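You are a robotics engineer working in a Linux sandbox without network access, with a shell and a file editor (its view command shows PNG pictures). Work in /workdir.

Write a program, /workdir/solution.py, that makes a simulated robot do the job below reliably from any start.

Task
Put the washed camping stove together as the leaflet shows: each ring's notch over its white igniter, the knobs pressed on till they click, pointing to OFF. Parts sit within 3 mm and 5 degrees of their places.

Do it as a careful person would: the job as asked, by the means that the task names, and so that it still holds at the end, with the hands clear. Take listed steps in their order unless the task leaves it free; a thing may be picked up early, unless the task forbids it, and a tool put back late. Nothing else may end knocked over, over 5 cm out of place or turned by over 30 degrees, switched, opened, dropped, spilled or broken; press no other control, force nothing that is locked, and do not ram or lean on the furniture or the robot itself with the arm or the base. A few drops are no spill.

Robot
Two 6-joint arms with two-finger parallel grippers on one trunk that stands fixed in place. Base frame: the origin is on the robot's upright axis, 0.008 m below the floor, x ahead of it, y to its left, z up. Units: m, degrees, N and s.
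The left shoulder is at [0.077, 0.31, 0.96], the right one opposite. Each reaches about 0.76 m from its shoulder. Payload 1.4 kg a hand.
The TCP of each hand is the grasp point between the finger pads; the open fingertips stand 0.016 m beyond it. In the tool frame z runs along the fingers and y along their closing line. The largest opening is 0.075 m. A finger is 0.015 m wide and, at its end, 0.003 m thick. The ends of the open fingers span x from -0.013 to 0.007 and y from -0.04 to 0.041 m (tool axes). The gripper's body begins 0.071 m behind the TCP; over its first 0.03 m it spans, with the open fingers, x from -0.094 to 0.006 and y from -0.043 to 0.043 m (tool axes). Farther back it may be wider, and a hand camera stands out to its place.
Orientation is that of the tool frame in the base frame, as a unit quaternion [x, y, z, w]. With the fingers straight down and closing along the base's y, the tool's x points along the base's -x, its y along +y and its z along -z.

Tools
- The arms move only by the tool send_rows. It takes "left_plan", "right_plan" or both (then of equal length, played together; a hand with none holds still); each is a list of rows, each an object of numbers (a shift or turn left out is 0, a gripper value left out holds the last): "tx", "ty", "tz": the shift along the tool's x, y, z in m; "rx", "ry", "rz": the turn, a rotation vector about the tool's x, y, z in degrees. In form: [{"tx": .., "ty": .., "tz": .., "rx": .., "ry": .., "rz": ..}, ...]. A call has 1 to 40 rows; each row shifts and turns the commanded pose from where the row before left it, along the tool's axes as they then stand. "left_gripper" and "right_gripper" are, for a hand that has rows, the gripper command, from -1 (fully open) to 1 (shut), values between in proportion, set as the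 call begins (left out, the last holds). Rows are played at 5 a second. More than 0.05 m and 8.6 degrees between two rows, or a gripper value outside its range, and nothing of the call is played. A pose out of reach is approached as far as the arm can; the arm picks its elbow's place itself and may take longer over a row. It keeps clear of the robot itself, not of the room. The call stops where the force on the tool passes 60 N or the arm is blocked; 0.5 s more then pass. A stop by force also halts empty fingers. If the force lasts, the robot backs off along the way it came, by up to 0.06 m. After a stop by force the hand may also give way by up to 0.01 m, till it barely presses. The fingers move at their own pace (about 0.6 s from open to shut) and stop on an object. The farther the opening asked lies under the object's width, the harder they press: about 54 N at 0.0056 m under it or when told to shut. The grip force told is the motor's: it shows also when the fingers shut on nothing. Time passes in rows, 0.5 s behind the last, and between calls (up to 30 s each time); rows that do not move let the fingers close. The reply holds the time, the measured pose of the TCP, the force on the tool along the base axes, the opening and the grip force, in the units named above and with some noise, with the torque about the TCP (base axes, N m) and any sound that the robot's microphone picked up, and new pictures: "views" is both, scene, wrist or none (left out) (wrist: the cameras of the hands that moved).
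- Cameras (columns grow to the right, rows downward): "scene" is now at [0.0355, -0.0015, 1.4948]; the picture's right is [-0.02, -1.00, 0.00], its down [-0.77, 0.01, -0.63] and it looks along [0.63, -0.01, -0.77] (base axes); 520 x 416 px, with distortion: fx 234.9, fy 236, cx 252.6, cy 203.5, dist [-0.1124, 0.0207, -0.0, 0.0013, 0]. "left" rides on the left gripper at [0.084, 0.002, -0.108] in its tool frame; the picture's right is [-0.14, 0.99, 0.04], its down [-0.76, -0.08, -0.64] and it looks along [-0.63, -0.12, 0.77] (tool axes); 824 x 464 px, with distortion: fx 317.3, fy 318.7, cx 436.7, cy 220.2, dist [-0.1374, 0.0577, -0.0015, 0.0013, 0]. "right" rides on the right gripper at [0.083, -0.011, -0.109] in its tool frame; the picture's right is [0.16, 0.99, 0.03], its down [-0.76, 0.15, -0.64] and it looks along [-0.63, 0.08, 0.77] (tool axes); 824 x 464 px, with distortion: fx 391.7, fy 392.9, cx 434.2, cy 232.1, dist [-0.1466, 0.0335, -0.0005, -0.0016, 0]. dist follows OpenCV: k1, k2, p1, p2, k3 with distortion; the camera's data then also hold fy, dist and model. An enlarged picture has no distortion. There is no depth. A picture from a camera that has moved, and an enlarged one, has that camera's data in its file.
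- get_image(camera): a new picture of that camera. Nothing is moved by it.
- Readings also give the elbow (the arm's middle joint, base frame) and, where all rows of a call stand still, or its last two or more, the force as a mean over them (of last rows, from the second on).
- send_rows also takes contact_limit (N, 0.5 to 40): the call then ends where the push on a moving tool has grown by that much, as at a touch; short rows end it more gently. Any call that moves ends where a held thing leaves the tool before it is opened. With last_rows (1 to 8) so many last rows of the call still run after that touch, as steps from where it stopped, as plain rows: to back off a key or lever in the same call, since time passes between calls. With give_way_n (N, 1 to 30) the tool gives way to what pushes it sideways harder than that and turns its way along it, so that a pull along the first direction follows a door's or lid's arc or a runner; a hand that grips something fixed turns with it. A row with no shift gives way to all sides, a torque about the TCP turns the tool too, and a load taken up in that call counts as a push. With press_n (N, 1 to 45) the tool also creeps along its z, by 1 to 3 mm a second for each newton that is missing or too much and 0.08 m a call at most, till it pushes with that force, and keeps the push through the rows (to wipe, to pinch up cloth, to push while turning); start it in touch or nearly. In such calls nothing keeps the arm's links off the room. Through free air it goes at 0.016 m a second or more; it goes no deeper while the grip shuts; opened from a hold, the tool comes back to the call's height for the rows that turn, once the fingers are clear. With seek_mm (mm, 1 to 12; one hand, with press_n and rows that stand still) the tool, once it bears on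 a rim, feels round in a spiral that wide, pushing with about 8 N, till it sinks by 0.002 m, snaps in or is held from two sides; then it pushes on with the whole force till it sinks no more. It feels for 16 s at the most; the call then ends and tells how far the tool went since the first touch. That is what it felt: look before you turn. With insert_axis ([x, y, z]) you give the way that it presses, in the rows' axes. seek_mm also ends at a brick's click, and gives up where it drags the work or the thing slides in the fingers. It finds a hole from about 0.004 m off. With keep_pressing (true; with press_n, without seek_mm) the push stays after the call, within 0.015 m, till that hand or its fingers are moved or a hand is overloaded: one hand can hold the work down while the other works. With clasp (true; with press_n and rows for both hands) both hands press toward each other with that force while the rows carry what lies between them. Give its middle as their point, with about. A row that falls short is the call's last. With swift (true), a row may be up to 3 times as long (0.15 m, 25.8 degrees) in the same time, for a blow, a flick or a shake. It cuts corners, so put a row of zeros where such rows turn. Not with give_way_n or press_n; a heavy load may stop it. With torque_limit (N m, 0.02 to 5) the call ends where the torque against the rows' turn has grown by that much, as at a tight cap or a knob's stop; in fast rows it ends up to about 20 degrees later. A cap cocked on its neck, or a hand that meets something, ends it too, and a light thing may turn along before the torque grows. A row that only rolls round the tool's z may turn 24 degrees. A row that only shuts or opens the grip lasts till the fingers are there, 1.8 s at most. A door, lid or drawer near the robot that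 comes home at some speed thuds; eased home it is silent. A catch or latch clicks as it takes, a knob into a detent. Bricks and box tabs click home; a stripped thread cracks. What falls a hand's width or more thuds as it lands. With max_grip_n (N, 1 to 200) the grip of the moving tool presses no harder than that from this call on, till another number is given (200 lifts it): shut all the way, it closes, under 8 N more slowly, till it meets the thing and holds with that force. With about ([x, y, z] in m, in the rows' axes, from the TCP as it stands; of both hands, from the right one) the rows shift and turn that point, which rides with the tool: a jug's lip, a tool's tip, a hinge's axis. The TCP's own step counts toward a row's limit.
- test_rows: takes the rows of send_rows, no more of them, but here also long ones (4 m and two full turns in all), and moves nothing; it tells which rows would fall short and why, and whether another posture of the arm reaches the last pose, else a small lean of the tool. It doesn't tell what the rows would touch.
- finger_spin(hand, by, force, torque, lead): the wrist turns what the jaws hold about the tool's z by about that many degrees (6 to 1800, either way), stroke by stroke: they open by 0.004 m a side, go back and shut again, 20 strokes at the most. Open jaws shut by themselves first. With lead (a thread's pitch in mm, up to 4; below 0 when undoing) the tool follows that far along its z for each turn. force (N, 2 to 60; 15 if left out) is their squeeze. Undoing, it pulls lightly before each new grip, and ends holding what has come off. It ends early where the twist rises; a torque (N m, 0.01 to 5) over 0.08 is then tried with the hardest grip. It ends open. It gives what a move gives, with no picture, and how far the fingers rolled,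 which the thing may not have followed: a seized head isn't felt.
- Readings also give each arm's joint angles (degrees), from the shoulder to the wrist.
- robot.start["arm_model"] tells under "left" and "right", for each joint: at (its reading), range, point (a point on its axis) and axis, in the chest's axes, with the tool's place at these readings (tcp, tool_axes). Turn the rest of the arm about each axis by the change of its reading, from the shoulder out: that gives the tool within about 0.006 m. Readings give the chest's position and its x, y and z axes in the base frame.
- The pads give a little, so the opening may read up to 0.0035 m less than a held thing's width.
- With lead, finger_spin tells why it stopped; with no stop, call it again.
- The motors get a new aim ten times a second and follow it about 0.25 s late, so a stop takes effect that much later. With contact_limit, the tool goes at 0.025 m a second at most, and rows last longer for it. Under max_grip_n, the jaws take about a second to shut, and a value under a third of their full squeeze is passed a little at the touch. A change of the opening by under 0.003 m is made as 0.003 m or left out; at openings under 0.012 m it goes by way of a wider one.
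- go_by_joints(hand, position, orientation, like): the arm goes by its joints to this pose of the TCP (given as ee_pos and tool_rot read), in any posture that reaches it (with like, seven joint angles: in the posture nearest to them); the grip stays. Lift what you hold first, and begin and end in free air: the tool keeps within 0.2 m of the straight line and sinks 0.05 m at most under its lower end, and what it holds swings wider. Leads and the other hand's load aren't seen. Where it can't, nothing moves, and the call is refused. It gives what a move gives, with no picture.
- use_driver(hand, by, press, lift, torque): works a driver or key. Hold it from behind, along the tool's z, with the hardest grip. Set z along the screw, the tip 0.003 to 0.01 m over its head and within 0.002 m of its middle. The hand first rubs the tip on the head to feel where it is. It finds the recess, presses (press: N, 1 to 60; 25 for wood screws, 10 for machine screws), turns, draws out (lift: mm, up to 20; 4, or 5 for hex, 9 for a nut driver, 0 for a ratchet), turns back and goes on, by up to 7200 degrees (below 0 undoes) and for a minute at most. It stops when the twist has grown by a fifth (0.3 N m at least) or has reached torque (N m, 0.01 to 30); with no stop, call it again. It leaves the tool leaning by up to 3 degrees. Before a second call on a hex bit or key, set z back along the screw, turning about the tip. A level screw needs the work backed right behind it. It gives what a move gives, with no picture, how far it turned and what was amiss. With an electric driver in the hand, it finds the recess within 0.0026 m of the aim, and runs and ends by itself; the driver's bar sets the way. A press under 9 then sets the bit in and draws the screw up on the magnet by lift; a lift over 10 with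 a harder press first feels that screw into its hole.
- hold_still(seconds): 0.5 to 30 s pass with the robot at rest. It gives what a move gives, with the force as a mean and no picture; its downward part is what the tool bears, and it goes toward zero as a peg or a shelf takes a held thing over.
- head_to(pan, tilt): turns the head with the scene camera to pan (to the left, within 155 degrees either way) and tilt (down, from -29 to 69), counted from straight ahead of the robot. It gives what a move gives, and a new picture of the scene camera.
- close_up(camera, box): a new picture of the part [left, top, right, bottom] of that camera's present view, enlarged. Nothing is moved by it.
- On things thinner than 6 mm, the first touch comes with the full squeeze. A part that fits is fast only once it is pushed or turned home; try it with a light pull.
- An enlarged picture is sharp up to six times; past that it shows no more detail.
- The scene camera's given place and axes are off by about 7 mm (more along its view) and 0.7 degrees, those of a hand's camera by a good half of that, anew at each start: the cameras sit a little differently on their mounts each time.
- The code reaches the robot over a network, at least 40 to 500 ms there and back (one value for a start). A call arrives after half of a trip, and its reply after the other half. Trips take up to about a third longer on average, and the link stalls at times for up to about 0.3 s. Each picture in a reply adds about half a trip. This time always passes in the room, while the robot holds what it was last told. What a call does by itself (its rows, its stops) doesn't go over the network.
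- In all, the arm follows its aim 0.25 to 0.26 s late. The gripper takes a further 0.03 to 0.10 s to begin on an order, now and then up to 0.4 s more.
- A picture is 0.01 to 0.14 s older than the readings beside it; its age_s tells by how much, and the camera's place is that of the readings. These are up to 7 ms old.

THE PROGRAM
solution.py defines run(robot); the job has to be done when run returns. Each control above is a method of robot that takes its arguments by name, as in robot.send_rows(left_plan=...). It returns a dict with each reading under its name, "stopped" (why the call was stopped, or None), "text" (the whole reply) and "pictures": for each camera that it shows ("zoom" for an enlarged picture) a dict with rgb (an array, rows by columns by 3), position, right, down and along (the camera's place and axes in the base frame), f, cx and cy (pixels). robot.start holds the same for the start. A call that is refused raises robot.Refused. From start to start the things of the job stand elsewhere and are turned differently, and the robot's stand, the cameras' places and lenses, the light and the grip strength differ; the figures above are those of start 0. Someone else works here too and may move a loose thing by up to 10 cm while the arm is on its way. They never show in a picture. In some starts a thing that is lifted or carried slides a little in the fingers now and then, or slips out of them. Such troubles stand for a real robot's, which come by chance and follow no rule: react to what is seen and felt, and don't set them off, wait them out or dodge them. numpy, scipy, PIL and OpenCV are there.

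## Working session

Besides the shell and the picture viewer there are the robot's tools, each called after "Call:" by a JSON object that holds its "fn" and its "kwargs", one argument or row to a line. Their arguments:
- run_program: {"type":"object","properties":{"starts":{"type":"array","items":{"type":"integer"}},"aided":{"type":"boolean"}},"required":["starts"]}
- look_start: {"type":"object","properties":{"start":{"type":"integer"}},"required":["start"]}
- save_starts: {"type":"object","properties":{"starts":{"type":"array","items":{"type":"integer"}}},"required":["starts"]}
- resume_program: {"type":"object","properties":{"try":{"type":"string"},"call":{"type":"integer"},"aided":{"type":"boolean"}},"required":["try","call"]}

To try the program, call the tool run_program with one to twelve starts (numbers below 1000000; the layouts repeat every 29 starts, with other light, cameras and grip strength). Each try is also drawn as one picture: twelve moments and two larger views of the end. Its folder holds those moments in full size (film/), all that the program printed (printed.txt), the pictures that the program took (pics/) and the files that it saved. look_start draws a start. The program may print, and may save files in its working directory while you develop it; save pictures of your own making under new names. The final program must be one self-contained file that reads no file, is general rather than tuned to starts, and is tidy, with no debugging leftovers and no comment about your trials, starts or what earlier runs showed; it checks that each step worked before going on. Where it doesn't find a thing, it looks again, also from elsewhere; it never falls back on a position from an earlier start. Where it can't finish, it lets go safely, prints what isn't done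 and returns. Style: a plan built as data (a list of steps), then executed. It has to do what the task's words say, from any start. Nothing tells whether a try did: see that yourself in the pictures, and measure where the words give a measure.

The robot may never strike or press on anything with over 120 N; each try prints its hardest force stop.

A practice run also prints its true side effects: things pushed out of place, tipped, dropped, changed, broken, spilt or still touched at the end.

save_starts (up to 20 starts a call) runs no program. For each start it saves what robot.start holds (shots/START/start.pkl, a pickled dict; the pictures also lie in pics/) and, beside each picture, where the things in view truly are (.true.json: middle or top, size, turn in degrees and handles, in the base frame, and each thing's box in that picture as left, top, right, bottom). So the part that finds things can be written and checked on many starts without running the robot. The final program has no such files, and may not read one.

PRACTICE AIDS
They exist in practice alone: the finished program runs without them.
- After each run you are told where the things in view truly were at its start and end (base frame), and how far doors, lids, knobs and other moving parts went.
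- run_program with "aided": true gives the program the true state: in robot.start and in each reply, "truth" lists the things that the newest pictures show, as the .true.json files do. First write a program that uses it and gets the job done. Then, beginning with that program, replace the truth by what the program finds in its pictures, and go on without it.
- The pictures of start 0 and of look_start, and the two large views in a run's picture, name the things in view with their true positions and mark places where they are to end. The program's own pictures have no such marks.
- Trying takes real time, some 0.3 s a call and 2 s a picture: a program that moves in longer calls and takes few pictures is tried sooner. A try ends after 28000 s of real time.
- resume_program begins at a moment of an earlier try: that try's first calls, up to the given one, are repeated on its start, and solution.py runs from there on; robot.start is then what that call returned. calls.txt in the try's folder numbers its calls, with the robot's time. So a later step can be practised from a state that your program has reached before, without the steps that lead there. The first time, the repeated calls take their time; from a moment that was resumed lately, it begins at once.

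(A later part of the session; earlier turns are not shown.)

```bash
cd /workdir && ls && wc -l src/*.py dev/*.py && cat src/a_geometry.py src/b_shape.py
```

```text
dev
pics
runs
shots
solution.py
src
start0
v
    93 src/a_geometry.py
    87 src/b_shape.py
   115 src/c_models.py
   243 src/d_vision.py
   103 src/e_kinematics.py
   105 src/f_world.py
   186 src/g_planning.py
   153 src/h_survey.py
   135 src/i_arm.py
   267 src/j_job.py
    71 dev/base.py
    34 dev/c1.py
    39 dev/c2.py
    32 dev/c3.py
    12 dev/c4.py
    26 dev/c5.py
    84 dev/ef.py
   114 dev/harness.py
    18 dev/kin0.py
    20 dev/lay.py
    26 dev/lib.py
    16 dev/m1.py
    27 dev/m2.py
    12 dev/m3.py
    29 dev/m4.py
    15 dev/m5.py
    29 dev/m6.py
    58 dev/models.py
    11 dev/mont.py
    18 dev/overview.py
    32 dev/p1.py
    12 dev/p2.py
     7 dev/rp.py
    17 dev/s1.py
    21 dev/s2.py
     3 dev/stub.py
    17 dev/t1.py
     8 dev/t2.py
     6 dev/t3.py
     5 dev/t4.py
    29 dev/t5.py
     8 dev/t6.py
    17 dev/t7.py
    24 dev/t8.py
     9 dev/t9.py
     6 dev/tx.py
  2399 total
import functools
import itertools
from dataclasses import dataclass, field

import cv2
import numpy as np
from scipy.ndimage import maximum_filter1d, median_filter, uniform_filter1d
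from scipy.spatial import ConvexHull
from scipy.spatial.transform import Rotation

MM = 0.001
DEG = np.pi / 180
UP = np.array([0.0, 0.0, 1.0])
inv = np.linalg.inv
norm = np.linalg.norm


# ---------------------------------------------------------------- geometry

def rotation(vectors):
    vectors = np.array(vectors, float)
    return Rotation.from_rotvec(vectors.reshape(-1, 3)).as_matrix().reshape(*vectors.shape, 3)


def rotation_vector(matrix):
    return Rotation.from_matrix(matrix[:3, :3]).as_rotvec()


def frame(axes=np.eye(3), origin=(0, 0, 0)):
    poses = np.tile(np.eye(4), (*np.broadcast_shapes(np.shape(axes)[:-2], np.shape(origin)[:-1]), 1, 1))
    poses[..., :3, :3], poses[..., :3, 3] = axes, origin
    return poses


def upright(origin, yaw=0.0):
    return frame(rotation(np.multiply.outer(yaw, UP)), origin)


def raised(poses, height):
    return frame(origin=np.multiply.outer(height, UP)) @ poses


def apply(poses, points):
    origins = poses[..., None, :3, 3] if poses.ndim > 2 else poses[:3, 3]
    return np.asarray(points, float) @ poses[..., :3, :3].swapaxes(-1, -2) + origins


def nudged(poses, steps):
    """Each pose shifted by its step[:3] and turned by step[3:] about its own origin, in outer axes."""
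    return frame(rotation(steps[..., 3:]) @ poses[..., :3, :3], poses[..., :3, 3] + steps[..., :3])


def offset(start, end):
    """The step that nudges one pose into another."""
    return np.r_[end[:3, 3] - start[:3, 3], rotation_vector(end[:3, :3] @ start[:3, :3].T)]


def yaw_of(pose):
    return np.arctan2(pose[1, 0] - pose[0, 1], pose[0, 0] + pose[1, 1])


def tilt_of(pose):
    return np.arccos(np.clip(pose[2, 2], -1, 1))


def wrapped(angle, period=2 * np.pi):
    return (angle + period / 2) % period - period / 2


def unit(vectors):
    return vectors / (norm(vectors, axis=-1, keepdims=True) + 1e-12)


def dot(a, b):
    return np.einsum("...i,...i->...", a, b)


def circle(radius, corners=32, middle=(0, 0)):
    angles = np.arange(corners) * 2 * np.pi / corners
    return np.c_[np.cos(angles), np.sin(angles)] * radius + middle


def rectangle(x0, x1, y0, y1):
    return np.array([[x0, y0], [x1, y0], [x1, y1], [x0, y1]], float)


def level(outline, z):
    return np.c_[outline, np.full(len(outline), float(z))]


def distance(start, end):
    """How far apart two poses are, with a turn counted as its arc at a hand's length."""
    return norm(offset(start, end) * [1, 1, 1, 0.15, 0.15, 0.15])
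# ---------------------------------------------------------------- shapes

DARK, SHADED, LIGHT = 0.0, 0.5, 1.0


class Shape:
    """A thing as the cameras see it: convex blocks, and short edges between faces of known tone.

    It is drawn in millimetres at nominal size and stored in metres. Each edge row holds its
    middle, its run, the normals of the faces on its left and right, and their two tones.
    """

    def __init__(self, tint=(0.5, 0.5, 0.0)):
        self.tint = tint
        self.edges = np.zeros((0, 14))
        self.faces = []                  # the planes of each block
        self.balls = np.zeros((0, 4))    # and a ball round it

    def add_edges(self, starts, ends, normals, tones, pieces=1):
        run = (ends - starts) / pieces * MM
        left, right = (np.broadcast_to(normal, starts.shape) for normal in normals)
        for piece in range(pieces):
            rows = np.c_[starts * MM + run * (piece + 0.5), run, left, right,
                         np.tile(tones, (len(starts), 1))]
            self.edges = np.r_[self.edges, rows]

    def add_mark(self, outline, tone=DARK, pieces=1, sides=slice(None)):
        """A flat patch of colour; the outline runs anticlockwise as seen from outside."""
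        normal = unit(np.cross(outline[1] - outline[0], outline[2] - outline[1]))
        self.add_edges(outline[sides], np.roll(outline, -1, 0)[sides], (normal, normal),
                       (tone, DARK if tone == LIGHT else LIGHT), pieces)

    def add_block(self, corners):
        middle = corners.mean(0)
        self.balls = np.r_[self.balls, [np.r_[middle, norm(corners - middle, axis=1).max()] * MM]]
        self.faces.append(np.unique(ConvexHull(corners * MM).equations.round(6), axis=0))

    def add_loft(self, outlines, tones=DARK, pieces=(1, 2), solid=True):
        """A body through a stack of outlines; tones are those of its foot, each band and its top."""
        stack = np.array(outlines, float)
        ahead = np.roll(stack, -1, 1)
        axis = np.tile(unit(stack[-1].mean(0) - stack[0].mean(0)), (1, stack.shape[1], 1))
        normals = np.r_[-axis, unit(np.cross((ahead - stack)[:-1], np.diff(stack, axis=0))), axis]
        tones = np.broadcast_to(tones, len(normals))
        for i, outline in enumerate(stack):
            self.add_edges(outline, ahead[i], normals[[i + 1, i]], tones[[i + 1, i]], pieces[0])
            if i:
                self.add_edges(stack[i - 1], outline, (np.roll(normals[i], 1, 0), normals[i]),
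                               tones[[i, i]], pieces[1])
        if solid:
            self.add_block(stack.reshape(-1, 3))

    def add_turned(self, profile, tones=DARK, middle=(0, 0), corners=32):
        self.add_loft([level(circle(radius, corners, middle), z) for radius, z in profile], tones)

    def scaled(self, scale):
        shape = Shape(self.tint)
        shape.edges = np.c_[self.edges[:, :6] * scale, self.edges[:, 6:]]
        shape.balls = self.balls * scale
        shape.faces = [faces * [1, 1, 1, scale] for faces in self.faces]
        return shape

    def hides(self, points, eye, margin):
        """Which points lie behind this shape, grown by a margin, as seen from the eye."""
        hidden = np.zeros(len(points), bool)
        rays = eye - points
        sights = eye - self.balls[:, :3]
        passing = dot(sights, sights) - (unit(rays) @ sights.T) ** 2 < (self.balls[:, 3] + 2 * abs(margin)) ** 2
        for block in np.flatnonzero(passing.any(0)):
            near, faces = np.flatnonzero(passing[:, block]), self.faces[block]
            rate = rays[near] @ faces[:, :3].T + 1e-12
            cross = (margin - faces[:, 3] - points[near] @ faces[:, :3].T) / rate
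            enter = np.where(rate < 0, cross, 0).max(1, initial=0)
            leave = np.where(rate > 0, cross, 1).min(1, initial=1)
            hidden[near[enter < leave]] = True
        return hidden

    def seen_from(self, eye):
        """The edges that show from the eye, and for each +1 if its left is the darker side, else -1."""
        sight = unit(eye - self.edges[:, :3])
        facing = np.c_[dot(sight, self.edges[:, 6:9]), dot(sight, self.edges[:, 9:12])] > 0
        left, right = np.where(facing, self.edges[:, 12:], LIGHT).T
        shown = np.flatnonzero(left != right)
        # An outline is lost in front of the same shape as well as behind it.
        start = np.where(facing[shown].all(1), 0.5 * MM, -0.3)[:, None]
        shown = shown[~self.hides(self.edges[shown, :3] + sight[shown] * start, eye, -0.05 * MM)]
        return shown, np.sign(right - left)[shown]
```

```bash
cd /workdir && cat src/c_models.py src/d_vision.py
```

```text
# ---------------------------------------------------------------- the stove, its parts and the fingers

# Nominal millimetres. The stove's frame lies in the middle of its top plate, x to the right, y to the back.
STOVE_HALF, STOVE_HEIGHT = (240, 120), 58.2
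BAYS, BURNER_Y, SPINDLE_Y = (-155, 0, 155), 33.6, -86.4
WELL_HALF, WELL_DEPTH = 65.5, 4.9
BURNER_TOP, IGNITER_TOP, SPINDLE_TOP, COLLAR_TOP = 7.6, 18, 12.7, 2.7
DOTS = ((-24.9, -86.35, 3.84), (-17.0, -107.85, 2.26))
RING_RADIUS = {"small": 19, "medium": 23, "large": 27}
RING_SLOTS = {"small": 16, "medium": 19, "large": 22}
RING_SPIGOT, RING_TOP, NOTCH, CAP_SPIGOT, POST = 11, 25, 7, 5, 59
# Cuts through a finger, in the tool frame: z, back x, front x, inner y, outer y.
FINGER_SECTIONS = ((-53, -80, 6.6, 2.4, 24.7), (-35, -49.9, 6.6, 2.4, 17.25), (-11, -28.8, 6.6, 0.55, 7.3),
                   (15, -6.3, 6.8, 0, 2.5), (16.2, -3.95, 5.0, 0, 2.45))


def stove_shape(sizes):
    shape = Shape(tint=(0.0, 0.8, 0.2))
    wall = np.array([[-60, WELL_HALF, -WELL_DEPTH], [60, WELL_HALF, -WELL_DEPTH],
                     [60, WELL_HALF, -0.4], [-60, WELL_HALF, -0.4]])
    for x, size in zip(BAYS, sizes):
        radius, middle = RING_RADIUS[size] + 0.9, (x, BURNER_Y)
        for dx, y, dot_radius in DOTS:
            shape.add_mark(level(circle(dot_radius, 20, (x + dx, y)), 0))
        shape.add_mark(level([[x, -66.42], [x + 4.36, -58.26], [x - 4.36, -58.26]], 0), pieces=5)
        for side in range(4):
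            shape.add_mark(apply(upright([*middle, 0], side * np.pi / 2), wall), pieces=16, sides=[0, 2])
        shape.add_loft([level(circle(radius, 48, middle), z) for z in (-WELL_DEPTH, 8.0)],
                       (LIGHT, SHADED, LIGHT), solid=False)
        shape.add_block(np.vstack([level(circle(radius, 12, middle), z) for z in (-WELL_DEPTH, 7.0)]))
        add_bore(shape, radius / 2 + 0.15, 8.1, middle)
    shape.add_block(np.vstack([level(rectangle(-240, 240, -119, 120), z) for z in (-STOVE_HEIGHT, -WELL_DEPTH - 0.5)]))
    return shape


def add_bore(shape, radius, z, middle=(0, 0)):
    """The mouth of a round hole, whose far wall shows darker than the face around it."""
    rim, inward = level(circle(radius, 32, middle), z), -level(circle(1, 32), 0)
    shape.add_edges(rim, np.roll(rim, -1, 0), (inward, inward), (SHADED, LIGHT))


def slot_angles(size):
    """Where a ring's flame slots lie, counted from its notch."""
    first = np.arcsin(NOTCH / 2 / RING_RADIUS[size]) + 12.2 * DEG
    return np.linspace(first, 2 * np.pi - first, RING_SLOTS[size])


def ring_shape(size):
    """A burner ring standing on its spigot, with the notch toward -y."""
    shape, radius = Shape(), RING_RADIUS[size]
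    side = np.array([[radius + 0.1, y, z] for y, z in rectangle(-0.8, 0.8, 20.3, RING_TOP)])
    top = level(rectangle(radius - 1.9, radius + 0.1, -0.8, 0.8), RING_TOP)
    for angle in slot_angles(size):
        turn = upright((0, 0, 0), angle - np.pi / 2)
        shape.add_mark(apply(turn, top), sides=[0, 2, 3])
        shape.add_mark(apply(turn, side), sides=[1, 3], pieces=2)
        shape.add_mark(apply(turn, side), sides=[0])
    shape.add_mark(level(circle(radius / 2 - 4.0, 24), 18.2))
    add_bore(shape, radius - 8.15, RING_TOP - 0.45)
    inner, outer = circle(radius - 7.8, 12), circle(radius - 0.5, 12)
    for i in range(12):
        wall = np.array([inner[i - 1], inner[i], outer[i], outer[i - 1]])
        shape.add_block(np.r_[level(wall, RING_SPIGOT), level(wall, RING_TOP - 0.3)])
    shape.add_block(np.r_[level(circle(radius / 2, 12), 0), level(circle(radius / 2, 12), 17)])
    shape.add_block(np.r_[level(inner, RING_SPIGOT), level(inner, 17)])
    return shape


def cap_shape(size):
    shape, radius = Shape(), RING_RADIUS[size] + 2
    shape.add_turned([(radius, CAP_SPIGOT), (radius, 9.15), (radius - 1, 9.9), (radius * 0.6, 10.6), (1, 11)],
                     corners=64)
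    shape.add_turned([(radius - 11.2, 0.2), (radius - 11.2, CAP_SPIGOT + 1)])
    return shape


def knob_shape():
    """A knob with its white pointer toward +y."""
    def bar(radius, z):
        corner = circle(radius, 8, (3.2, 13.25))[:3]
        half = np.r_[corner, corner[::-1] * [-1, 1]]
        return level(np.r_[half, -half], z)

    shape = Shape()
    shape.add_turned([(18, 0.4), (18, 9.55), (16, 11.75)], corners=48)
    shape.add_loft([bar(2.77, 11), bar(2.77, 21.85), bar(1.96, 23.8), bar(0.3, 24.6)], pieces=(3, 3))
    shape.add_mark(level(rectangle(-1.57, 1.57, 1.9, 14.1), 25), LIGHT, pieces=5)
    return shape


def support_shape():
    shape = Shape()
    bars = ((rectangle(57.75, 64.25, -64.25, 64.25), 0.3, 6.95, (14, 1)),
            (rectangle(54.1, 64.0, -3.75, 3.75), 2.0, 44.2, (1, 6)),
            (rectangle(21.6, 64.0, -3.75, 3.75), 36.3, 44.2, (6, 2)))
    for side, (outline, foot, top, pieces) in itertools.product(range(4), bars):
        turn = upright((0, 0, 0), side * np.pi / 2)
        shape.add_loft([apply(turn, level(outline, z)) for z in (foot, top)], pieces=pieces)
    shape.edges = shape.edges[norm(shape.edges[:, 3:6], axis=1) > 1.0 * MM]
    return shape


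@functools.lru_cache(maxsize=None)
def finger_shape(width):
    """Both fingers and the body behind them, in the tool frame."""
    shape, half = Shape(), width / MM / 2
    for side in (1, -1):
        stack = [level(rectangle(back, front, *sorted([side * (half + inner), side * (half + outer)])), z)
                 for z, back, front, inner, outer in FINGER_SECTIONS]
        shape.add_loft(stack, pieces=(3, 10), solid=False)
        for lower, upper in zip(stack, stack[1:]):
            shape.add_block(np.r_[lower, upper])
    shape.edges = shape.edges[(shape.edges[:, 2] > -52.9 * MM) & (shape.edges[:, 0] > -40 * MM)]
    shape.add_block(np.vstack([level(rectangle(-96, 7, -half - 27, half + 27), z) for z in (-200, -54)]))
    return shape
# ---------------------------------------------------------------- vision

class View:
    """One picture. told is the camera's pose as the robot reports it, pose the best known one."""

    def __init__(self, picture):
        self.rgb = picture["rgb"]
        self.size = np.array(self.rgb.shape[1::-1])
        self.focal = np.array([picture["f"], picture.get("fy", picture["f"])])
        self.middle = np.array([picture["cx"], picture["cy"]])
        self.dist = picture.get("dist", np.zeros(5))
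        axes = Rotation.from_matrix(np.c_[picture["right"], picture["down"], picture["along"]])
        self.told = self.pose = frame(axes.as_matrix(), picture["position"])
        self.cache = {}

    @property
    def eye(self):
        return self.pose[:3, 3]

    def project(self, points):
        local = (points - self.eye) @ self.pose[:3, :3]
        depth = np.maximum(local[..., 2], 1e-4)
        x, y = local[..., 0] / depth, local[..., 1] / depth
        k1, k2, p1, p2, k3 = self.dist
        r = np.minimum(x * x + y * y, 3.5)
        gain = 1 + r * (k1 + r * (k2 + r * k3)) + 2 * np.clip(p1 * y + p2 * x, -0.1, 0.1)
        return np.stack([x * gain + p2 * r, y * gain + p1 * r], -1) * self.focal + self.middle

    def holds(self, pixels, border=3):
        return ((pixels > border) & (pixels < self.size - 1 - border)).all(-1)

    def pixel_size(self, points):
        return np.maximum((points - self.eye) @ self.pose[:3, 2], 0.02) / self.focal[0]

    def grey(self, tint, blur):
        if (tint, blur) not in self.cache:
            grey = self.rgb.astype(np.float32) @ np.array(tint, np.float32)
            self.cache[tint, blur] = cv2.GaussianBlur(grey, (0, 0), blur)
        return self.cache[tint, blur]

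    def slopes(self, tint, blur):
        """The direction of the brightness gradient, fading out where the contrast is weak."""
        if ("slopes", tint, blur) not in self.cache:
            slopes = np.dstack(np.gradient(self.grey(tint, blur))[::-1])
            self.cache["slopes", tint, blur] = slopes / np.hypot(norm(slopes, axis=2), 6 / blur)[..., None]
        return self.cache["slopes", tint, blur]


def sample(image, pixels, method=cv2.INTER_LINEAR):
    return cv2.remap(image, np.clip(pixels, -9, 9999).astype(np.float32), None, method)


def in_sight(points, eye, screens):
    free = np.ones(len(points), bool)
    for screen, place in screens:
        free &= ~screen.hides(apply(inv(place), points), apply(inv(place), eye), 1.2 * MM)
    return free


def visible_edges(shape, pose, eye, screens):
    """Middles and runs (darker side on the left) of the edges that no screen hides, in the shape's frame."""
    shown, sign = shape.seen_from(apply(inv(pose), eye))
    points, runs = shape.edges[shown, :3], shape.edges[shown, 3:6] * sign[:, None]
    free = in_sight(apply(pose, points), eye, screens)
    return points[free], runs[free]


def drawn(view, pose, points, runs):
    """Edges in a picture: their pixels, their normals toward the light side, and their lengths."""
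    pixels = view.project(apply(pose, points))
    along = (view.project(apply(pose, points + runs / 10)) - pixels) * 10
    return pixels, unit(along)[:, ::-1] * [-1, 1], norm(along, axis=1)


def grid(reach, step, axes):
    ticks = np.arange(-np.ceil(reach / step), np.ceil(reach / step) + 1) * step
    return np.array(list(itertools.product(ticks, repeat=len(axes)))) @ axes


def shifts(reach, step, axes=np.eye(3)[:2]):
    return frame(origin=grid(reach, step, axes))


def turns(reach, step, centre):
    return frame(rotation(grid(reach, step, np.eye(3))), centre) @ frame(origin=-centre)


def match(view, shape, poses, moves, grain, screens=(), keep=1):
    """Try each move on each pose of the shape; (score, pose) of every pose's best few, the best first."""
    results = []
    for pose in poses:
        points, runs = visible_edges(shape, pose, view.eye, screens)
        pixels, normals, lengths = drawn(view, pose, points, runs)
        used = np.flatnonzero(view.holds(pixels))
        used = used[::1 + len(used) // 300]
        if len(used) < 12:
            continue
        points = apply(pose, points[used])
        blur = max(0.75, round(2 * grain / np.median(view.pixel_size(points))) / 2)
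        weights = np.minimum(lengths[used], 4 * blur)
        moved = points @ moves[:, :3, :3].transpose(0, 2, 1) + moves[:, None, :3, 3]
        slopes = sample(view.slopes(shape.tint, blur), view.project(moved))
        scores = dot(slopes, normals[used]) @ weights / weights.sum()
        results += [(scores[i], moves[i] @ pose) for i in np.argsort(-scores)[:keep]]
    return sorted(results, key=lambda result: -result[0])


def nearest_steps(grey, pixels, normals, lengths, reach):
    """Along each normal, the strongest nearby step from dark to light: its pixel and its steepness."""
    ticks = np.arange(-reach - 1, reach + 1.01, 0.5)
    across = pixels[:, None] + normals[:, None] * ticks[:, None]
    along = (normals[:, ::-1] * [1, -1] * np.minimum(lengths, 8)[:, None])[:, None]
    profile = sum(sample(grey, across + along * share, cv2.INTER_CUBIC) for share in (-0.25, 0, 0.25)) / 3
    slope = profile[:, 2:] - profile[:, :-2]
    before, here, after, ticks = slope[:, :-2], slope[:, 1:-1], slope[:, 2:], ticks[2:-2]
    peaks = np.where((here >= before) & (here > after), here, 0)
    best = np.arange(len(pixels)), (peaks * np.exp(-(ticks / reach) ** 2)).argmax(1)
    bend = np.minimum(before[best] - 2 * here[best] + after[best], -1e-6)
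    shift = ticks[best[1]] + np.clip((before[best] - after[best]) / bend, -1, 1) / 4
    return pixels + normals * shift[:, None], peaks[best]


@dataclass
class Fit:
    pose: np.ndarray
    share: float = 0.0       # of the edges that should show, those found in place
    count: int = 0
    quality: float = 0.0     # the share, lessened where the picture's edges run another way
    doubt: np.ndarray = field(default_factory=lambda: np.eye(6))


def fit(views, shape, guess, spread, reaches, screens=(), about=None, start=None):
    """Lay a shape's edges on those of pictures taken from one place.

    spread is how far the guess may be off along and round the axes of the frame `about`
    (by default upright at the guess); reaches are the search widths of the rounds, in metres.
    """
    about = frame(origin=guess[:3, 3]) if about is None else about
    prior = np.diag(np.asarray(spread, float) ** -2)
    step = np.zeros(6) if start is None else offset(np.eye(4), inv(about) @ start @ inv(guess) @ about)
    result = Fit(guess)

    def moved(by):
        return about @ nudged(np.eye(4), by) @ inv(about) @ guess

    for reach in reaches:
        pose = moved(step)
        points, runs = visible_edges(shape, pose, views[0].eye, screens)
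        seen, facts = [], []
        for view in views:
            pixels, normals, lengths = drawn(view, pose, points, runs)
            used = view.holds(pixels, 5)
            if used.sum() < 4:
                continue
            pixel = view.pixel_size(apply(pose, points[used]))
            width = max(2, round(reach / np.median(pixel)))
            found, steepness = nearest_steps(view.grey(shape.tint, 0.75), pixels[used], normals[used],
                                             lengths[used], width)
            seen.append((view, points[used], found, normals[used]))
            facts.append(np.c_[np.minimum(lengths[used] / 3, 1), steepness > 2.5,
                               np.hypot(0.25, 0.1 * MM / pixel), np.full(len(found), width)])
        if not seen:
            return Fit(guess)
        weight, sharp, noise, width = np.vstack(facts).T

        def misses(by):
            place = moved(by)
            return np.concatenate([dot(view.project(apply(place, where)) - found, normals)
                                   for view, where, found, normals in seen], -1)

        for narrowing in (2, 4, 6, 8):
            miss = misses(step)
            slope = (misses(step + np.eye(6) * 1e-6) - miss) * 1e6
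            trust = weight * sharp / noise ** 2 / (1 + (miss / np.maximum(2 * noise, width / narrowing)) ** 2) ** 2
            doubt = inv(slope * trust @ slope.T / 4 + prior)
            step = step - doubt @ (slope * trust @ miss / 4 + prior @ step)
        good = sharp * (abs(misses(step)) < 3 * noise)
        result = Fit(moved(step), good @ weight / weight.sum(), int(good @ weight), 0.0, doubt)
    agreement = np.concatenate([dot(sample(view.slopes(shape.tint, 0.75), found[None])[0], normals)
                                for view, _, found, normals in seen])
    result.quality = (good * np.maximum(agreement, 0)) @ weight / weight.sum()
    return result


class Plan:
    """Pictures laid out on a level plane, as seen from above."""

    CORNER, CELL, CELLS = np.array([0.14, -0.9]), 1.6 * MM, (510, 1150)

    def __init__(self, views, height):
        self.height = height
        points = self.place(np.dstack(np.indices(self.CELLS)))
        self.rgb = np.zeros((*self.CELLS, 3), np.float32)
        self.known = np.zeros(self.CELLS, bool)
        for view in views:
            pixels = view.project(points)
            inside = view.holds(pixels)
            self.rgb[inside] = sample(view.rgb, pixels)[inside]
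            self.known |= inside

    def place(self, cells):
        flat = self.CORNER + cells * self.CELL
        return np.concatenate([flat, np.full_like(flat[..., :1], self.height)], -1)

    def cell(self, point):
        return tuple(np.round((point[:2] - self.CORNER) / self.CELL).astype(int))

    def at(self, image, points):
        return sample(image, ((points[..., :2] - self.CORNER) / self.CELL)[None, :, ::-1])[0]

    def blurred(self, image, size):
        return cv2.GaussianBlur(image, (0, 0), size / self.CELL)

    def disc(self, size):
        return cv2.getStructuringElement(cv2.MORPH_ELLIPSE, (int(size / self.CELL) | 1,) * 2)

    def peaks(self, image, apart, least, most):
        """Places of the highest local maxima that lie some way apart."""
        cells = np.argwhere((image >= cv2.dilate(image, self.disc(apart))) & (image > least) & self.known)
        chosen = []
        for point in self.place(cells[np.argsort(-image[tuple(cells.T)])]):
            if len(chosen) < most and all(norm(point - other) > apart for other in chosen):
                chosen.append(point)
        return chosen


def stove_guesses(views, height):
    """(pose, scale) at which the red dots on the stove's top would explain small red spots."""
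    plan = Plan(views, height)
    red = plan.blurred((plan.rgb[..., 0] - plan.rgb[..., 1]) / (plan.rgb.sum(2) + 60), 1.2 * MM)
    rim = plan.disc(22 * MM)
    rim[1:-1, 1:-1] &= 1 - cv2.erode(rim, np.ones((3, 3)))[1:-1, 1:-1]
    spots = red - cv2.dilate(red, rim)
    nearby = np.clip(cv2.dilate(spots, plan.disc(10 * MM)), 0, 0.08)
    dots = np.array([[bay + x, y, 0] for bay in BAYS for x, y, _ in DOTS]) * MM
    guesses = []
    for left, right in itertools.permutations(plan.peaks(spots, 15 * MM, 0.03, 40), 2):
        scale = norm(right - left) / (BAYS[2] * MM)
        if 0.8 < scale < 1.25:
            for first in (0, 2):
                pose = upright(left, np.arctan2(*(right - left)[1::-1])) @ frame(origin=-dots[first] * scale)
                guesses.append((plan.at(nearby, apply(pose, dots * scale)).sum(), pose, scale))
    return [guess[1:] for guess in sorted(guesses, key=lambda guess: -guess[0])[:4]]
```

```bash
cd /workdir && cat src/e_kinematics.py src/f_world.py src/g_planning.py
```

```text
# ---------------------------------------------------------------- kinematics

SIDES = {"left": 1, "right": -1}
SHOULDER, SHOULDER_OUT = np.array([0.06, 0.3, 0.96]), 0.02
UPPER_ARM, FOREARM, FOREARM_BEND, WRIST_LINK = 0.264, np.hypot(0.245, 0.06), np.arctan2(0.06, 0.245), 0.074
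WRIST = np.array([-0.044, 0.0, -0.1663])
JOINT_LIMITS = np.array([[-110, -80, 34, -86, -82, -113], [110, 110, 160, 86, 82, 113]]) * DEG
STIFFNESS = np.array([80, 80, 80, 10, 10, 10])    # of the joints, in N m a radian
BACKLASH = 0.11 * DEG


def tool_pose(origin, yaw, lean):
    """Fingers pointing down, swung by lean toward the heading yaw, with a level closing line."""
    return upright(origin, yaw) @ frame(rotation((0, np.pi - lean, 0)))


class Posture:
    """An arm's joint angles, axes and pivots for any array of tool poses."""

    def __init__(self, side, poses):
        self.poses = poses
        shoulder = SHOULDER * [1, side, 1]
        wrist = poses[..., :3, 3] + poses[..., :3, :3] @ WRIST
        out = unit((wrist - shoulder) * [1, 1, 0])
        across, fingers = np.cross(UP, out), poses[..., :3, 2]
        link = unit(fingers - dot(fingers, across)[..., None] * across)
        root, end = shoulder + SHOULDER_OUT * out, wrist - WRIST_LINK * link
        span = end - root
        bend = np.arccos(np.clip((dot(span, span) - UPPER_ARM ** 2 - FOREARM ** 2) / (2 * UPPER_ARM * FOREARM), -1, 1))
        lift = (np.arctan2(dot(span, out), span[..., 2])
                - np.arctan2(FOREARM * np.sin(bend), UPPER_ARM + FOREARM * np.cos(bend)))
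        elbow = root + UPPER_ARM * (np.sin(lift)[..., None] * out + np.cos(lift)[..., None] * UP)
        self.angles = np.stack([
            np.arctan2(out[..., 1], out[..., 0]), lift, bend + FOREARM_BEND,
            wrapped(np.arctan2(dot(link, out), link[..., 2]) - lift - bend - FOREARM_BEND),
            np.arcsin(dot(fingers, across)),
            np.arctan2(dot(poses[..., :3, 0], across), dot(poses[..., :3, 1], across))], -1)
        self.axes = np.stack([UP + 0 * out, across, across, across, np.cross(link, across), fingers], -2)
        self.pivots = np.stack([shoulder + 0 * out, root, elbow, end, wrist, wrist], -2)
        self.leeway = np.minimum(self.angles - JOINT_LIMITS[0], JOINT_LIMITS[1] - self.angles).min(-1)

    def straining(self, force, point):
        """The commands under which the soft joints, in these postures, exert a force at a point of the tool."""
        levers = apply(self.poses, [point]) - self.pivots
        strains = dot(np.cross(levers, force), self.axes) / STIFFNESS
        moves = frame(rotation(self.axes * strains[..., None]), self.pivots) @ frame(origin=-self.pivots)
        return functools.reduce(np.matmul, np.moveaxis(moves, -3, 0)) @ self.poses

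    def error_terms(self):
        """How each unknown of a Calibration shifts and turns the tool: one row of six for each."""
        tcp, axes = self.poses[..., None, :3, 3], self.poses[..., :3, :3].swapaxes(-1, -2)
        eye = np.broadcast_to(np.eye(3), axes.shape)
        joints = np.concatenate([np.cross(self.axes, tcp - self.pivots), self.axes], -1)
        weight = self.pivots[..., 5:, :] + 0.06 * axes[..., 2:, :]
        sag = -joints * np.cross(self.axes, weight - self.pivots)[..., 2:]
        base = np.block([[eye, 0 * eye], [np.cross(eye, tcp - self.pivots[..., :1, :]), eye]])
        tool = np.block([[axes, 0 * eye], [0 * eye, axes]])
        return np.concatenate([joints, base[..., :3, :], joints, sag, base, tool], -2)


class Calibration:
    """A Kalman filter for how far an arm's tool truly lies from its reading.

    Its unknowns are passing errors (joints, position) that fade as the arm moves on, and lasting
    ones: joint offsets, sag under gravity, and the mountings of the arm and of the tool.
    """

    PASSING = 9
    SPREAD = np.r_[[0.0007] * 6, [0.0004] * 3, [0.007] * 3, [0.04] * 3, [0.025] * 3, [0.08] * 3,
                   [0.012] * 3, [0.018] * 3, [0.001] * 3, [0.002] * 3]

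    def __init__(self, side):
        self.side = side
        self.errors = np.zeros(len(self.SPREAD))
        self.doubt = np.diag(self.SPREAD ** 2)

    def correction(self, poses, play=0.0):
        terms = Posture(self.side, poses).error_terms()
        return self.errors @ terms + play * terms[..., 0, :]

    def true_pose(self, reading, play=0.0):
        return nudged(reading, self.correction(reading, play))

    def reading_for(self, poses):
        readings = poses
        for _ in range(3):
            readings = nudged(poses, -self.correction(readings))
        return readings

    def fade(self, distance):
        keep = np.where(np.arange(len(self.errors)) < self.PASSING, np.exp(-distance / 0.15), 1)
        self.errors = self.errors * keep
        self.doubt = self.doubt * np.outer(keep, keep) + np.diag((1 - keep ** 2) * self.SPREAD ** 2)

    def learn(self, reading, play, seen, noise):
        """Take in one measured tool pose; returns how unlikely it was."""
        terms = Posture(self.side, reading).error_terms()
        miss = offset(reading, seen) - self.correction(reading, play)
        scatter = terms.T @ self.doubt @ terms + noise
        gain = self.doubt @ terms @ inv(scatter)
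        self.errors = self.errors + gain @ miss
        self.doubt = self.doubt - gain @ scatter @ gain.T
        return miss @ inv(scatter) @ miss
# ---------------------------------------------------------------- what is known of the table

KINDS = ("ring", "cap", "support", "knob")
HEIGHT = {"ring": RING_TOP, "cap": 11, "support": 44.2, "knob": 25}
WEIGHT = {"ring": 0.3, "cap": 0.6, "support": 2.4, "knob": 0.2}    # roughly, in newtons
SYMMETRY = {"ring": 1, "cap": 24, "support": 4, "knob": 1}
SEAT_LEVEL = {"ring": BURNER_TOP - RING_SPIGOT, "cap": BURNER_TOP - RING_SPIGOT + RING_TOP - CAP_SPIGOT - 0.8,
              "support": -WELL_DEPTH, "knob": COLLAR_TOP}


@dataclass(eq=False)
class Part:
    kind: str
    size: str = ""
    pose: np.ndarray = None
    bay: int = None          # where on the stove it sits; None while it is loose

    def __str__(self):
        return f"{self.size} {self.kind}".strip()

    @property
    def radius(self):
        return {"support": 64.5, "knob": 18}.get(self.kind) or RING_RADIUS[self.size] + 2 * (self.kind == "cap")

    @property
    def outline(self):
        rim = circle(self.radius, 32)
        return rim * self.radius / abs(rim).max(1, keepdims=True) if self.kind == "support" else rim[::2]


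@functools.lru_cache(maxsize=None)
def shape_of(kind, size, scale):
    maker = {"stove": stove_shape, "ring": ring_shape, "cap": cap_shape, "support": support_shape, "knob": knob_shape}
    return (maker[kind](size) if size else maker[kind]()).scaled(scale)


@dataclass
class World:
    stove: np.ndarray
    scale: float
    sizes: tuple             # of the burners, from left to right
    parts: list = field(default_factory=list)
    extent: np.ndarray = None    # points that are known to lie over the table

    @property
    def mm(self):
        """The length of one nominal millimetre."""
        return self.scale * MM

    @property
    def table(self):
        return self.stove[2, 3] - STOVE_HEIGHT * self.mm

    def shape(self, part=None):
        return shape_of(part.kind, part.size, self.scale) if part else shape_of("stove", self.sizes, self.scale)

    def on_stove(self, *point):
        return self.stove @ frame(origin=np.array(point) * self.mm)

    def seat(self, kind, bay):
        return self.on_stove(BAYS[bay], SPINDLE_Y if kind == "knob" else BURNER_Y, SEAT_LEVEL[kind])

    def empty_bays(self, kind):
        return [bay for bay in range(len(BAYS)) if not any((part.kind, part.bay) == (kind, bay) for part in self.parts)]

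    def is_covered(self, part):
        return part.kind == "ring" and part.bay is not None and part.bay not in self.empty_bays("cap")

    def is_seated(self, part, bay):
        miss = inv(self.seat(part.kind, bay)) @ part.pose
        turn = 0 if part.kind == "cap" else wrapped(yaw_of(miss), 2 * np.pi / SYMMETRY[part.kind])
        return norm(miss[:2, 3]) < 2.8 * MM and abs(miss[2, 3]) < 1.6 * MM and tilt_of(miss) < 3 * DEG and abs(turn) < 4 * DEG

    def screens(self, thing=None):
        """All that can hide a part, or the stove."""
        others = [(self.shape(part), part.pose) for part in self.parts if part is not thing]
        return others + [(self.shape(), self.stove)] * (thing is not None)

    def obstacles(self, moving):
        """Upright boxes with round corners: pose of the top, half sizes without the rounding, its radius."""
        boxes = [(self.stove, STOVE_HALF, 0), (self.on_stove(0, STOVE_HALF[1] + 110, 220), (260, 100), 0)]
        for x, size in zip(BAYS, self.sizes):
            boxes += [(self.on_stove(x, BURNER_Y, BURNER_TOP), (0, 0), RING_RADIUS[size] + 1),
                      (self.on_stove(x, BURNER_Y, IGNITER_TOP), (0, 0), RING_RADIUS[size] - 2),
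                      (self.on_stove(x, SPINDLE_Y, SPINDLE_TOP), (0, 0), 4)]
        for part in self.parts:
            if part is not moving:
                square = part.radius * (part.kind == "support")
                top = np.r_[level(part.outline, 0), level(part.outline, HEIGHT[part.kind])] * self.mm
                top = apply(part.pose, top)
                boxes.append((upright([*top.mean(0)[:2], top[:, 2].max()], yaw_of(part.pose)),
                              (square, square), part.radius - square))
        return boxes

    def gaps(self, points, moving=None):
        """How far each point is from the table and from all on it but the moving part."""
        gaps = points[..., 2] - self.table
        for top, half, radius in self.obstacles(moving):
            local = apply(inv(top), points)
            aside = norm(np.maximum(abs(local[..., :2]) - np.multiply(half, self.mm), 0), axis=-1)
            gaps = np.minimum(gaps, np.maximum(aside - radius * self.mm - 2 * MM, local[..., 2]))
        return gaps

    def is_free(self, place):
        return self.gaps(place[:3, 3] + UP * 4 * MM) > 2 * MM
# ---------------------------------------------------------------- planning

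LEANS = np.array([-10, 0, 10, 15, 20, 27, 34, 40, 45, 50, 55]) * DEG
STOP_COST = 4            # of putting a part down on its way, against the awkwardness of a grip
HOVER = 30 * MM          # a held part waits this far over the place where it is to stand


@dataclass
class Grip:
    pose: np.ndarray         # of the tool, in the part's frame
    width: float
    opening: float
    cost: float


def grips_for(part, mm):
    """Every way to pinch an upright part, up to its symmetry."""
    around = np.arange(24) * 15
    # headings, distance short of the part's axis, height of the fingertips, width, cost
    styles = {"ring": [(around[abs(wrapped(around, 180)) >= 30], 0, RING_SPIGOT + 3, 2 * part.radius, 0)],
              "cap": [([0], 0, 2, 2 * part.radius, 0)],
              "knob": [([90, 270], 0, 14, 12, 0), (around, 0, 2.5, 2 * part.radius, 1.5)],
              "support": [([0], short, 31, 7.5, cost) for short, cost in ((41, 0), (50, 0.4), (POST, 0.8))]}
    grips = []
    for (headings, short, height, width, cost), lean in itertools.product(styles[part.kind], LEANS):
        lowest = np.array([6.8 if lean >= 0 else -5.0, 0, 15.7]) * MM
        behind = 6 * MM * (np.cos(2 * lean) if lean >= 0 else -1)
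        pose = tool_pose((-short * mm - behind, 0, height * mm), 0, lean) @ frame(origin=-lowest)
        cost += ((lean - 10 * DEG) / (30 * DEG)) ** 2
        grips += [Grip(upright((0, 0, 0), heading * DEG) @ pose, width * mm, width * mm + play * MM, cost + tight)
                  for heading in headings for play, tight in ((12, 0), (5, 2))]
    return grips


@functools.lru_cache(maxsize=None)
def hand_balls(opening):
    """Middles and radii of balls that stand for the fingers, the gripper's body and the camera."""
    sections, half, balls = np.array(FINGER_SECTIONS), opening / MM / 2, []
    for z in (15.7, 7, -2, -11, -19, -27, -35, -44, -53, -66):
        _, back, front, inner, outer = (np.interp(z, sections[:, 0], column) for column in sections.T)
        balls += [(x, side * (half + y), z, (15.7 - z) / 25)
                  for x, y in ((back, outer), (front, inner), (front, outer)) for side in (1, -1)]
    balls += [(x, y, z, 16) for x in (-84, -4) for y in (-33, 0, 33) for z in (-72, -100)]
    balls += [(45, 0, -125, 18), (88, 0, -113, 20), (99, 0, -127, 20)]
    balls = np.array(balls) * MM
    return balls[:, :3], balls[:, 3]


def hand_gaps(world, poses, opening, moving=None):
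    middles, radii = hand_balls(round(opening, 3))
    return (world.gaps(apply(poses, middles), moving) - radii).min(-1)


def grip_costs(world, arm, part, grips, places):
    """For the part at each place and each grip, how awkward that is for the arm; inf if it can't be done."""
    poses = places[..., None, :, :] @ np.array([grip.pose for grip in grips])
    openings = np.array([grip.opening for grip in grips])
    costs = np.full(poses.shape[:-2], np.inf)
    hopeful = Posture(arm.side, poses).leeway > 0
    for opening in set(openings):
        chosen = hopeful & (openings == opening)
        if chosen.any():
            tools = poses[chosen]
            leeway = np.minimum(arm.leeway(tools), arm.leeway(raised(tools, HOVER)))
            gap, gap_above = (hand_gaps(world, raised(tools, lift), opening, part) for lift in (0, 10 * MM))
            awkward = np.exp(-abs(leeway) / (6 * DEG)) + 2 * np.exp(-abs(gap_above) / (4 * MM))
            costs[chosen] = np.where((leeway > 0) & (gap > 0), awkward, np.inf)
    return costs + [grip.cost for grip in grips]


def swung_places(world, part):
    """(cost, place) of a pan support that closing fingers would swing round one of its posts."""
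    post, options = frame(origin=(-POST * world.mm, 0, 0)), []
    for quarter, swing in itertools.product(range(4), (-35, -25, -15, 15, 25, 35)):
        place = part.pose @ upright((0, 0, 0), quarter * np.pi / 2) @ post @ upright((0, 0, 0), swing * DEG) @ inv(post)
        if world.gaps(apply(place, level(part.outline, 5) * world.mm), part).min() > 0:
            options.append((6 + abs(swing) / 10, place))
    return options


def resting_places(world, part):
    """Free places on the table, amid the other things, where the part can be put down and taken anew."""
    things = [apply(other.pose, level(other.outline * world.mm, 0)) for other in world.parts]
    hull = ConvexHull(np.vstack([world.extent] + things)[:, :2]).equations
    spots = apply(world.on_stove(0, 0, -STOVE_HEIGHT), grid(0.6, 0.02, np.eye(3)[:2]))
    reach = norm(part.outline, axis=1).max() * world.mm
    spots = spots[(spots[:, :2] @ hull[:, :2].T + hull[:, 2]).max(1) < -reach]
    rim = level(np.r_[circle(reach + 12 * MM, 24), circle(reach / 2, 8)], 5 * MM)
    spots = spots[world.gaps(spots[:, None] + rim, part).min(1) > 0]
    room = (world.gaps(spots[:, None] + rim * [1.6, 1.6, 1], part) > 0).mean(1)
    chosen = []
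    for spot in spots[np.argsort(norm(spots - [0.35, 0, world.table], axis=1) - room)]:
        if len(chosen) < 14 and all(norm(spot - other) > 0.07 for other in chosen):
            chosen.append(spot)
    yaws = np.arange(0, 360 / SYMMETRY[part.kind], 30) * DEG
    return np.array([upright(spot, yaw) for spot in chosen for yaw in yaws]).reshape(-1, 4, 4)


@dataclass
class Leg:
    """One carry: the arm takes the part, seen as at `source`, by this grip and stands it at `goal`."""
    arm: object
    grip: Grip
    source: np.ndarray
    goal: np.ndarray
    last: bool


def next_leg(world, arms, part, seat):
    """The first carry on the easiest way to the seat, with stops to change hands or grips where needed."""
    grips, count = grips_for(part, world.mm), SYMMETRY[part.kind]
    alike = upright((0, 0, 0), np.arange(count) * 2 * np.pi / count)

    def costs_at(places):
        return np.concatenate([grip_costs(world, arm, part, grips, places) for arm in arms], -1)

    options = [(0, part.pose @ turn) for turn in alike] + (swung_places(world, part) if part.kind == "support" else [])
    extra, sources = map(np.array, zip(*options))
    taking = costs_at(sources) + extra[:, None]
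    goals = [seat @ alike]
    loose = [part.kind == "knob" and grip.width > part.radius * world.mm for grip in grips]
    standing = [np.where(loose * len(arms), np.inf, costs_at(goals[0]))]    # a knob is pressed on by its bar
    if (taking.min(0) + standing[0].min(0)).min() > STOP_COST + 2:
        goals += [place @ alike for place in resting_places(world, part)]
        standing += [costs_at(places) for places in goals[1:]]
    easiest = np.min(standing, 1)
    between = np.array([(row + easiest).min(1) for row in easiest]) + STOP_COST
    onward = np.r_[0, np.full(len(goals) - 1, np.inf)]
    for _ in range(3):
        onward = np.minimum(onward, (between + onward).min(1))
    totals = taking.min(0) + easiest + onward[:, None]
    stop, choice = np.unravel_index(totals.argmin(), totals.shape)
    if np.isinf(totals[stop, choice]):
        return None
    return Leg(arms[choice // len(grips)], grips[choice % len(grips)], sources[taking[:, choice].argmin()],
               goals[stop][standing[stop][:, choice].argmin()], stop == 0)


def sweep(side, start, goal):
    """Closely spaced tool poses that swing round the shoulder from one pose to another."""
    ends, shoulder = np.array([start, goal]), SHOULDER * [1, side, 0]
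    swings = Posture(side, ends).angles[:, 0]
    local = inv(upright(shoulder, swings)) @ ends
    headings = np.arctan2(-local[:, 0, 1], local[:, 1, 1])
    leans = inv(upright(local[:, :3, 3], headings)) @ local
    values = np.c_[swings, headings, local[:, :3, 3], [np.zeros(6), offset(*leans)]]
    turn = abs(np.diff(swings + headings)[0]) + norm(values[1, 5:])
    values = np.linspace(*values, 2 + int(max(norm(goal[:3, 3] - start[:3, 3]) / 0.025, turn / (7 * DEG))))
    return upright(shoulder, values[:, 0]) @ upright(values[:, 2:5], values[:, 1]) @ nudged(leans[0], values[:, 5:])


def clear_path(world, arm, goal, opening):
    """A way for the hand and what it holds, no higher than the things below it call for."""
    path = sweep(arm.side, arm.pose, goal)
    inward = unit((SHOULDER * [1, arm.side, 0] - path[:, :3, 3]) * [1, 1, 0])
    lifts, pulls = np.arange(25) * 0.01, np.arange(16) * 0.008
    poses = frame(origin=lifts[:, None, None, None] * UP + pulls[:, None, None] * inward) @ path
    leeway = np.minimum(Posture(arm.side, poses).leeway, 0)
    poses = np.take_along_axis(poses, leeway.argmax(1)[:, None, :, None, None], 1)[:, 0]
    gaps = hand_gaps(world, poses, opening, arm.load)
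    if arm.load:
        foot = level(np.r_[arm.load.outline, arm.load.outline / 2], 0) * world.mm
        gaps = np.minimum(gaps, world.gaps(apply(poses @ arm.hold, foot), arm.load).min(-1))
    steps = np.arange(len(path)) * 6 * MM
    wanted = np.minimum(np.minimum(gaps[0, 0] + steps, gaps[0, -1] + steps[::-1]), 0.02 if arm.load else 0.035)
    needed = lifts[np.minimum(gaps, wanted).argmax(0)]
    tops = maximum_filter1d(np.where(needed > 0, path[:, 2, 3] + needed, 0), 3)
    tops = np.minimum(np.maximum.accumulate(tops), np.maximum.accumulate(tops[::-1])[::-1])
    chosen = np.clip(np.round((tops - path[:, 2, 3]) / lifts[1]), 0, len(lifts) - 1).astype(int)
    return np.r_[poses[chosen, np.arange(len(path))], [goal]]


def viewpoints(world, arm, count=6):
    """Tool poses, well apart in every joint, from which the hand's camera sees the stove."""
    poses = []
    for x, lean, swing, span in itertools.product((-170, -85, 0, 85, 170), (5, 20, 35), (-45, 0, 45), (0.22, 0.28, 0.34)):
        target = world.on_stove(x, -30, 0)[:3, 3]
        heading = np.arctan2(*(target - SHOULDER * [1, arm.side, 1])[1::-1])
        pose = tool_pose((0, 0, 0), heading + swing * DEG, lean * DEG)
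        poses.append(frame(pose[:3, :3], target - apply(pose @ arm.mount, span * unit(np.array([0, -0.25, 1])))))
    poses = np.array(poses)
    poses = poses[(Posture(arm.side, poses).leeway > 8 * DEG) & (poses[:, 2, 3] > world.stove[2, 3] + 0.09)]
    angles, chosen = Posture(arm.side, poses).angles * [3, 2, 1, 1, 1, 0.5], [poses[:, 2, 3].argmax()]
    while len(chosen) < count:
        chosen.append(norm(angles[:, None] - angles[chosen], axis=2).min(1).argmax())
    return poses[chosen]
```

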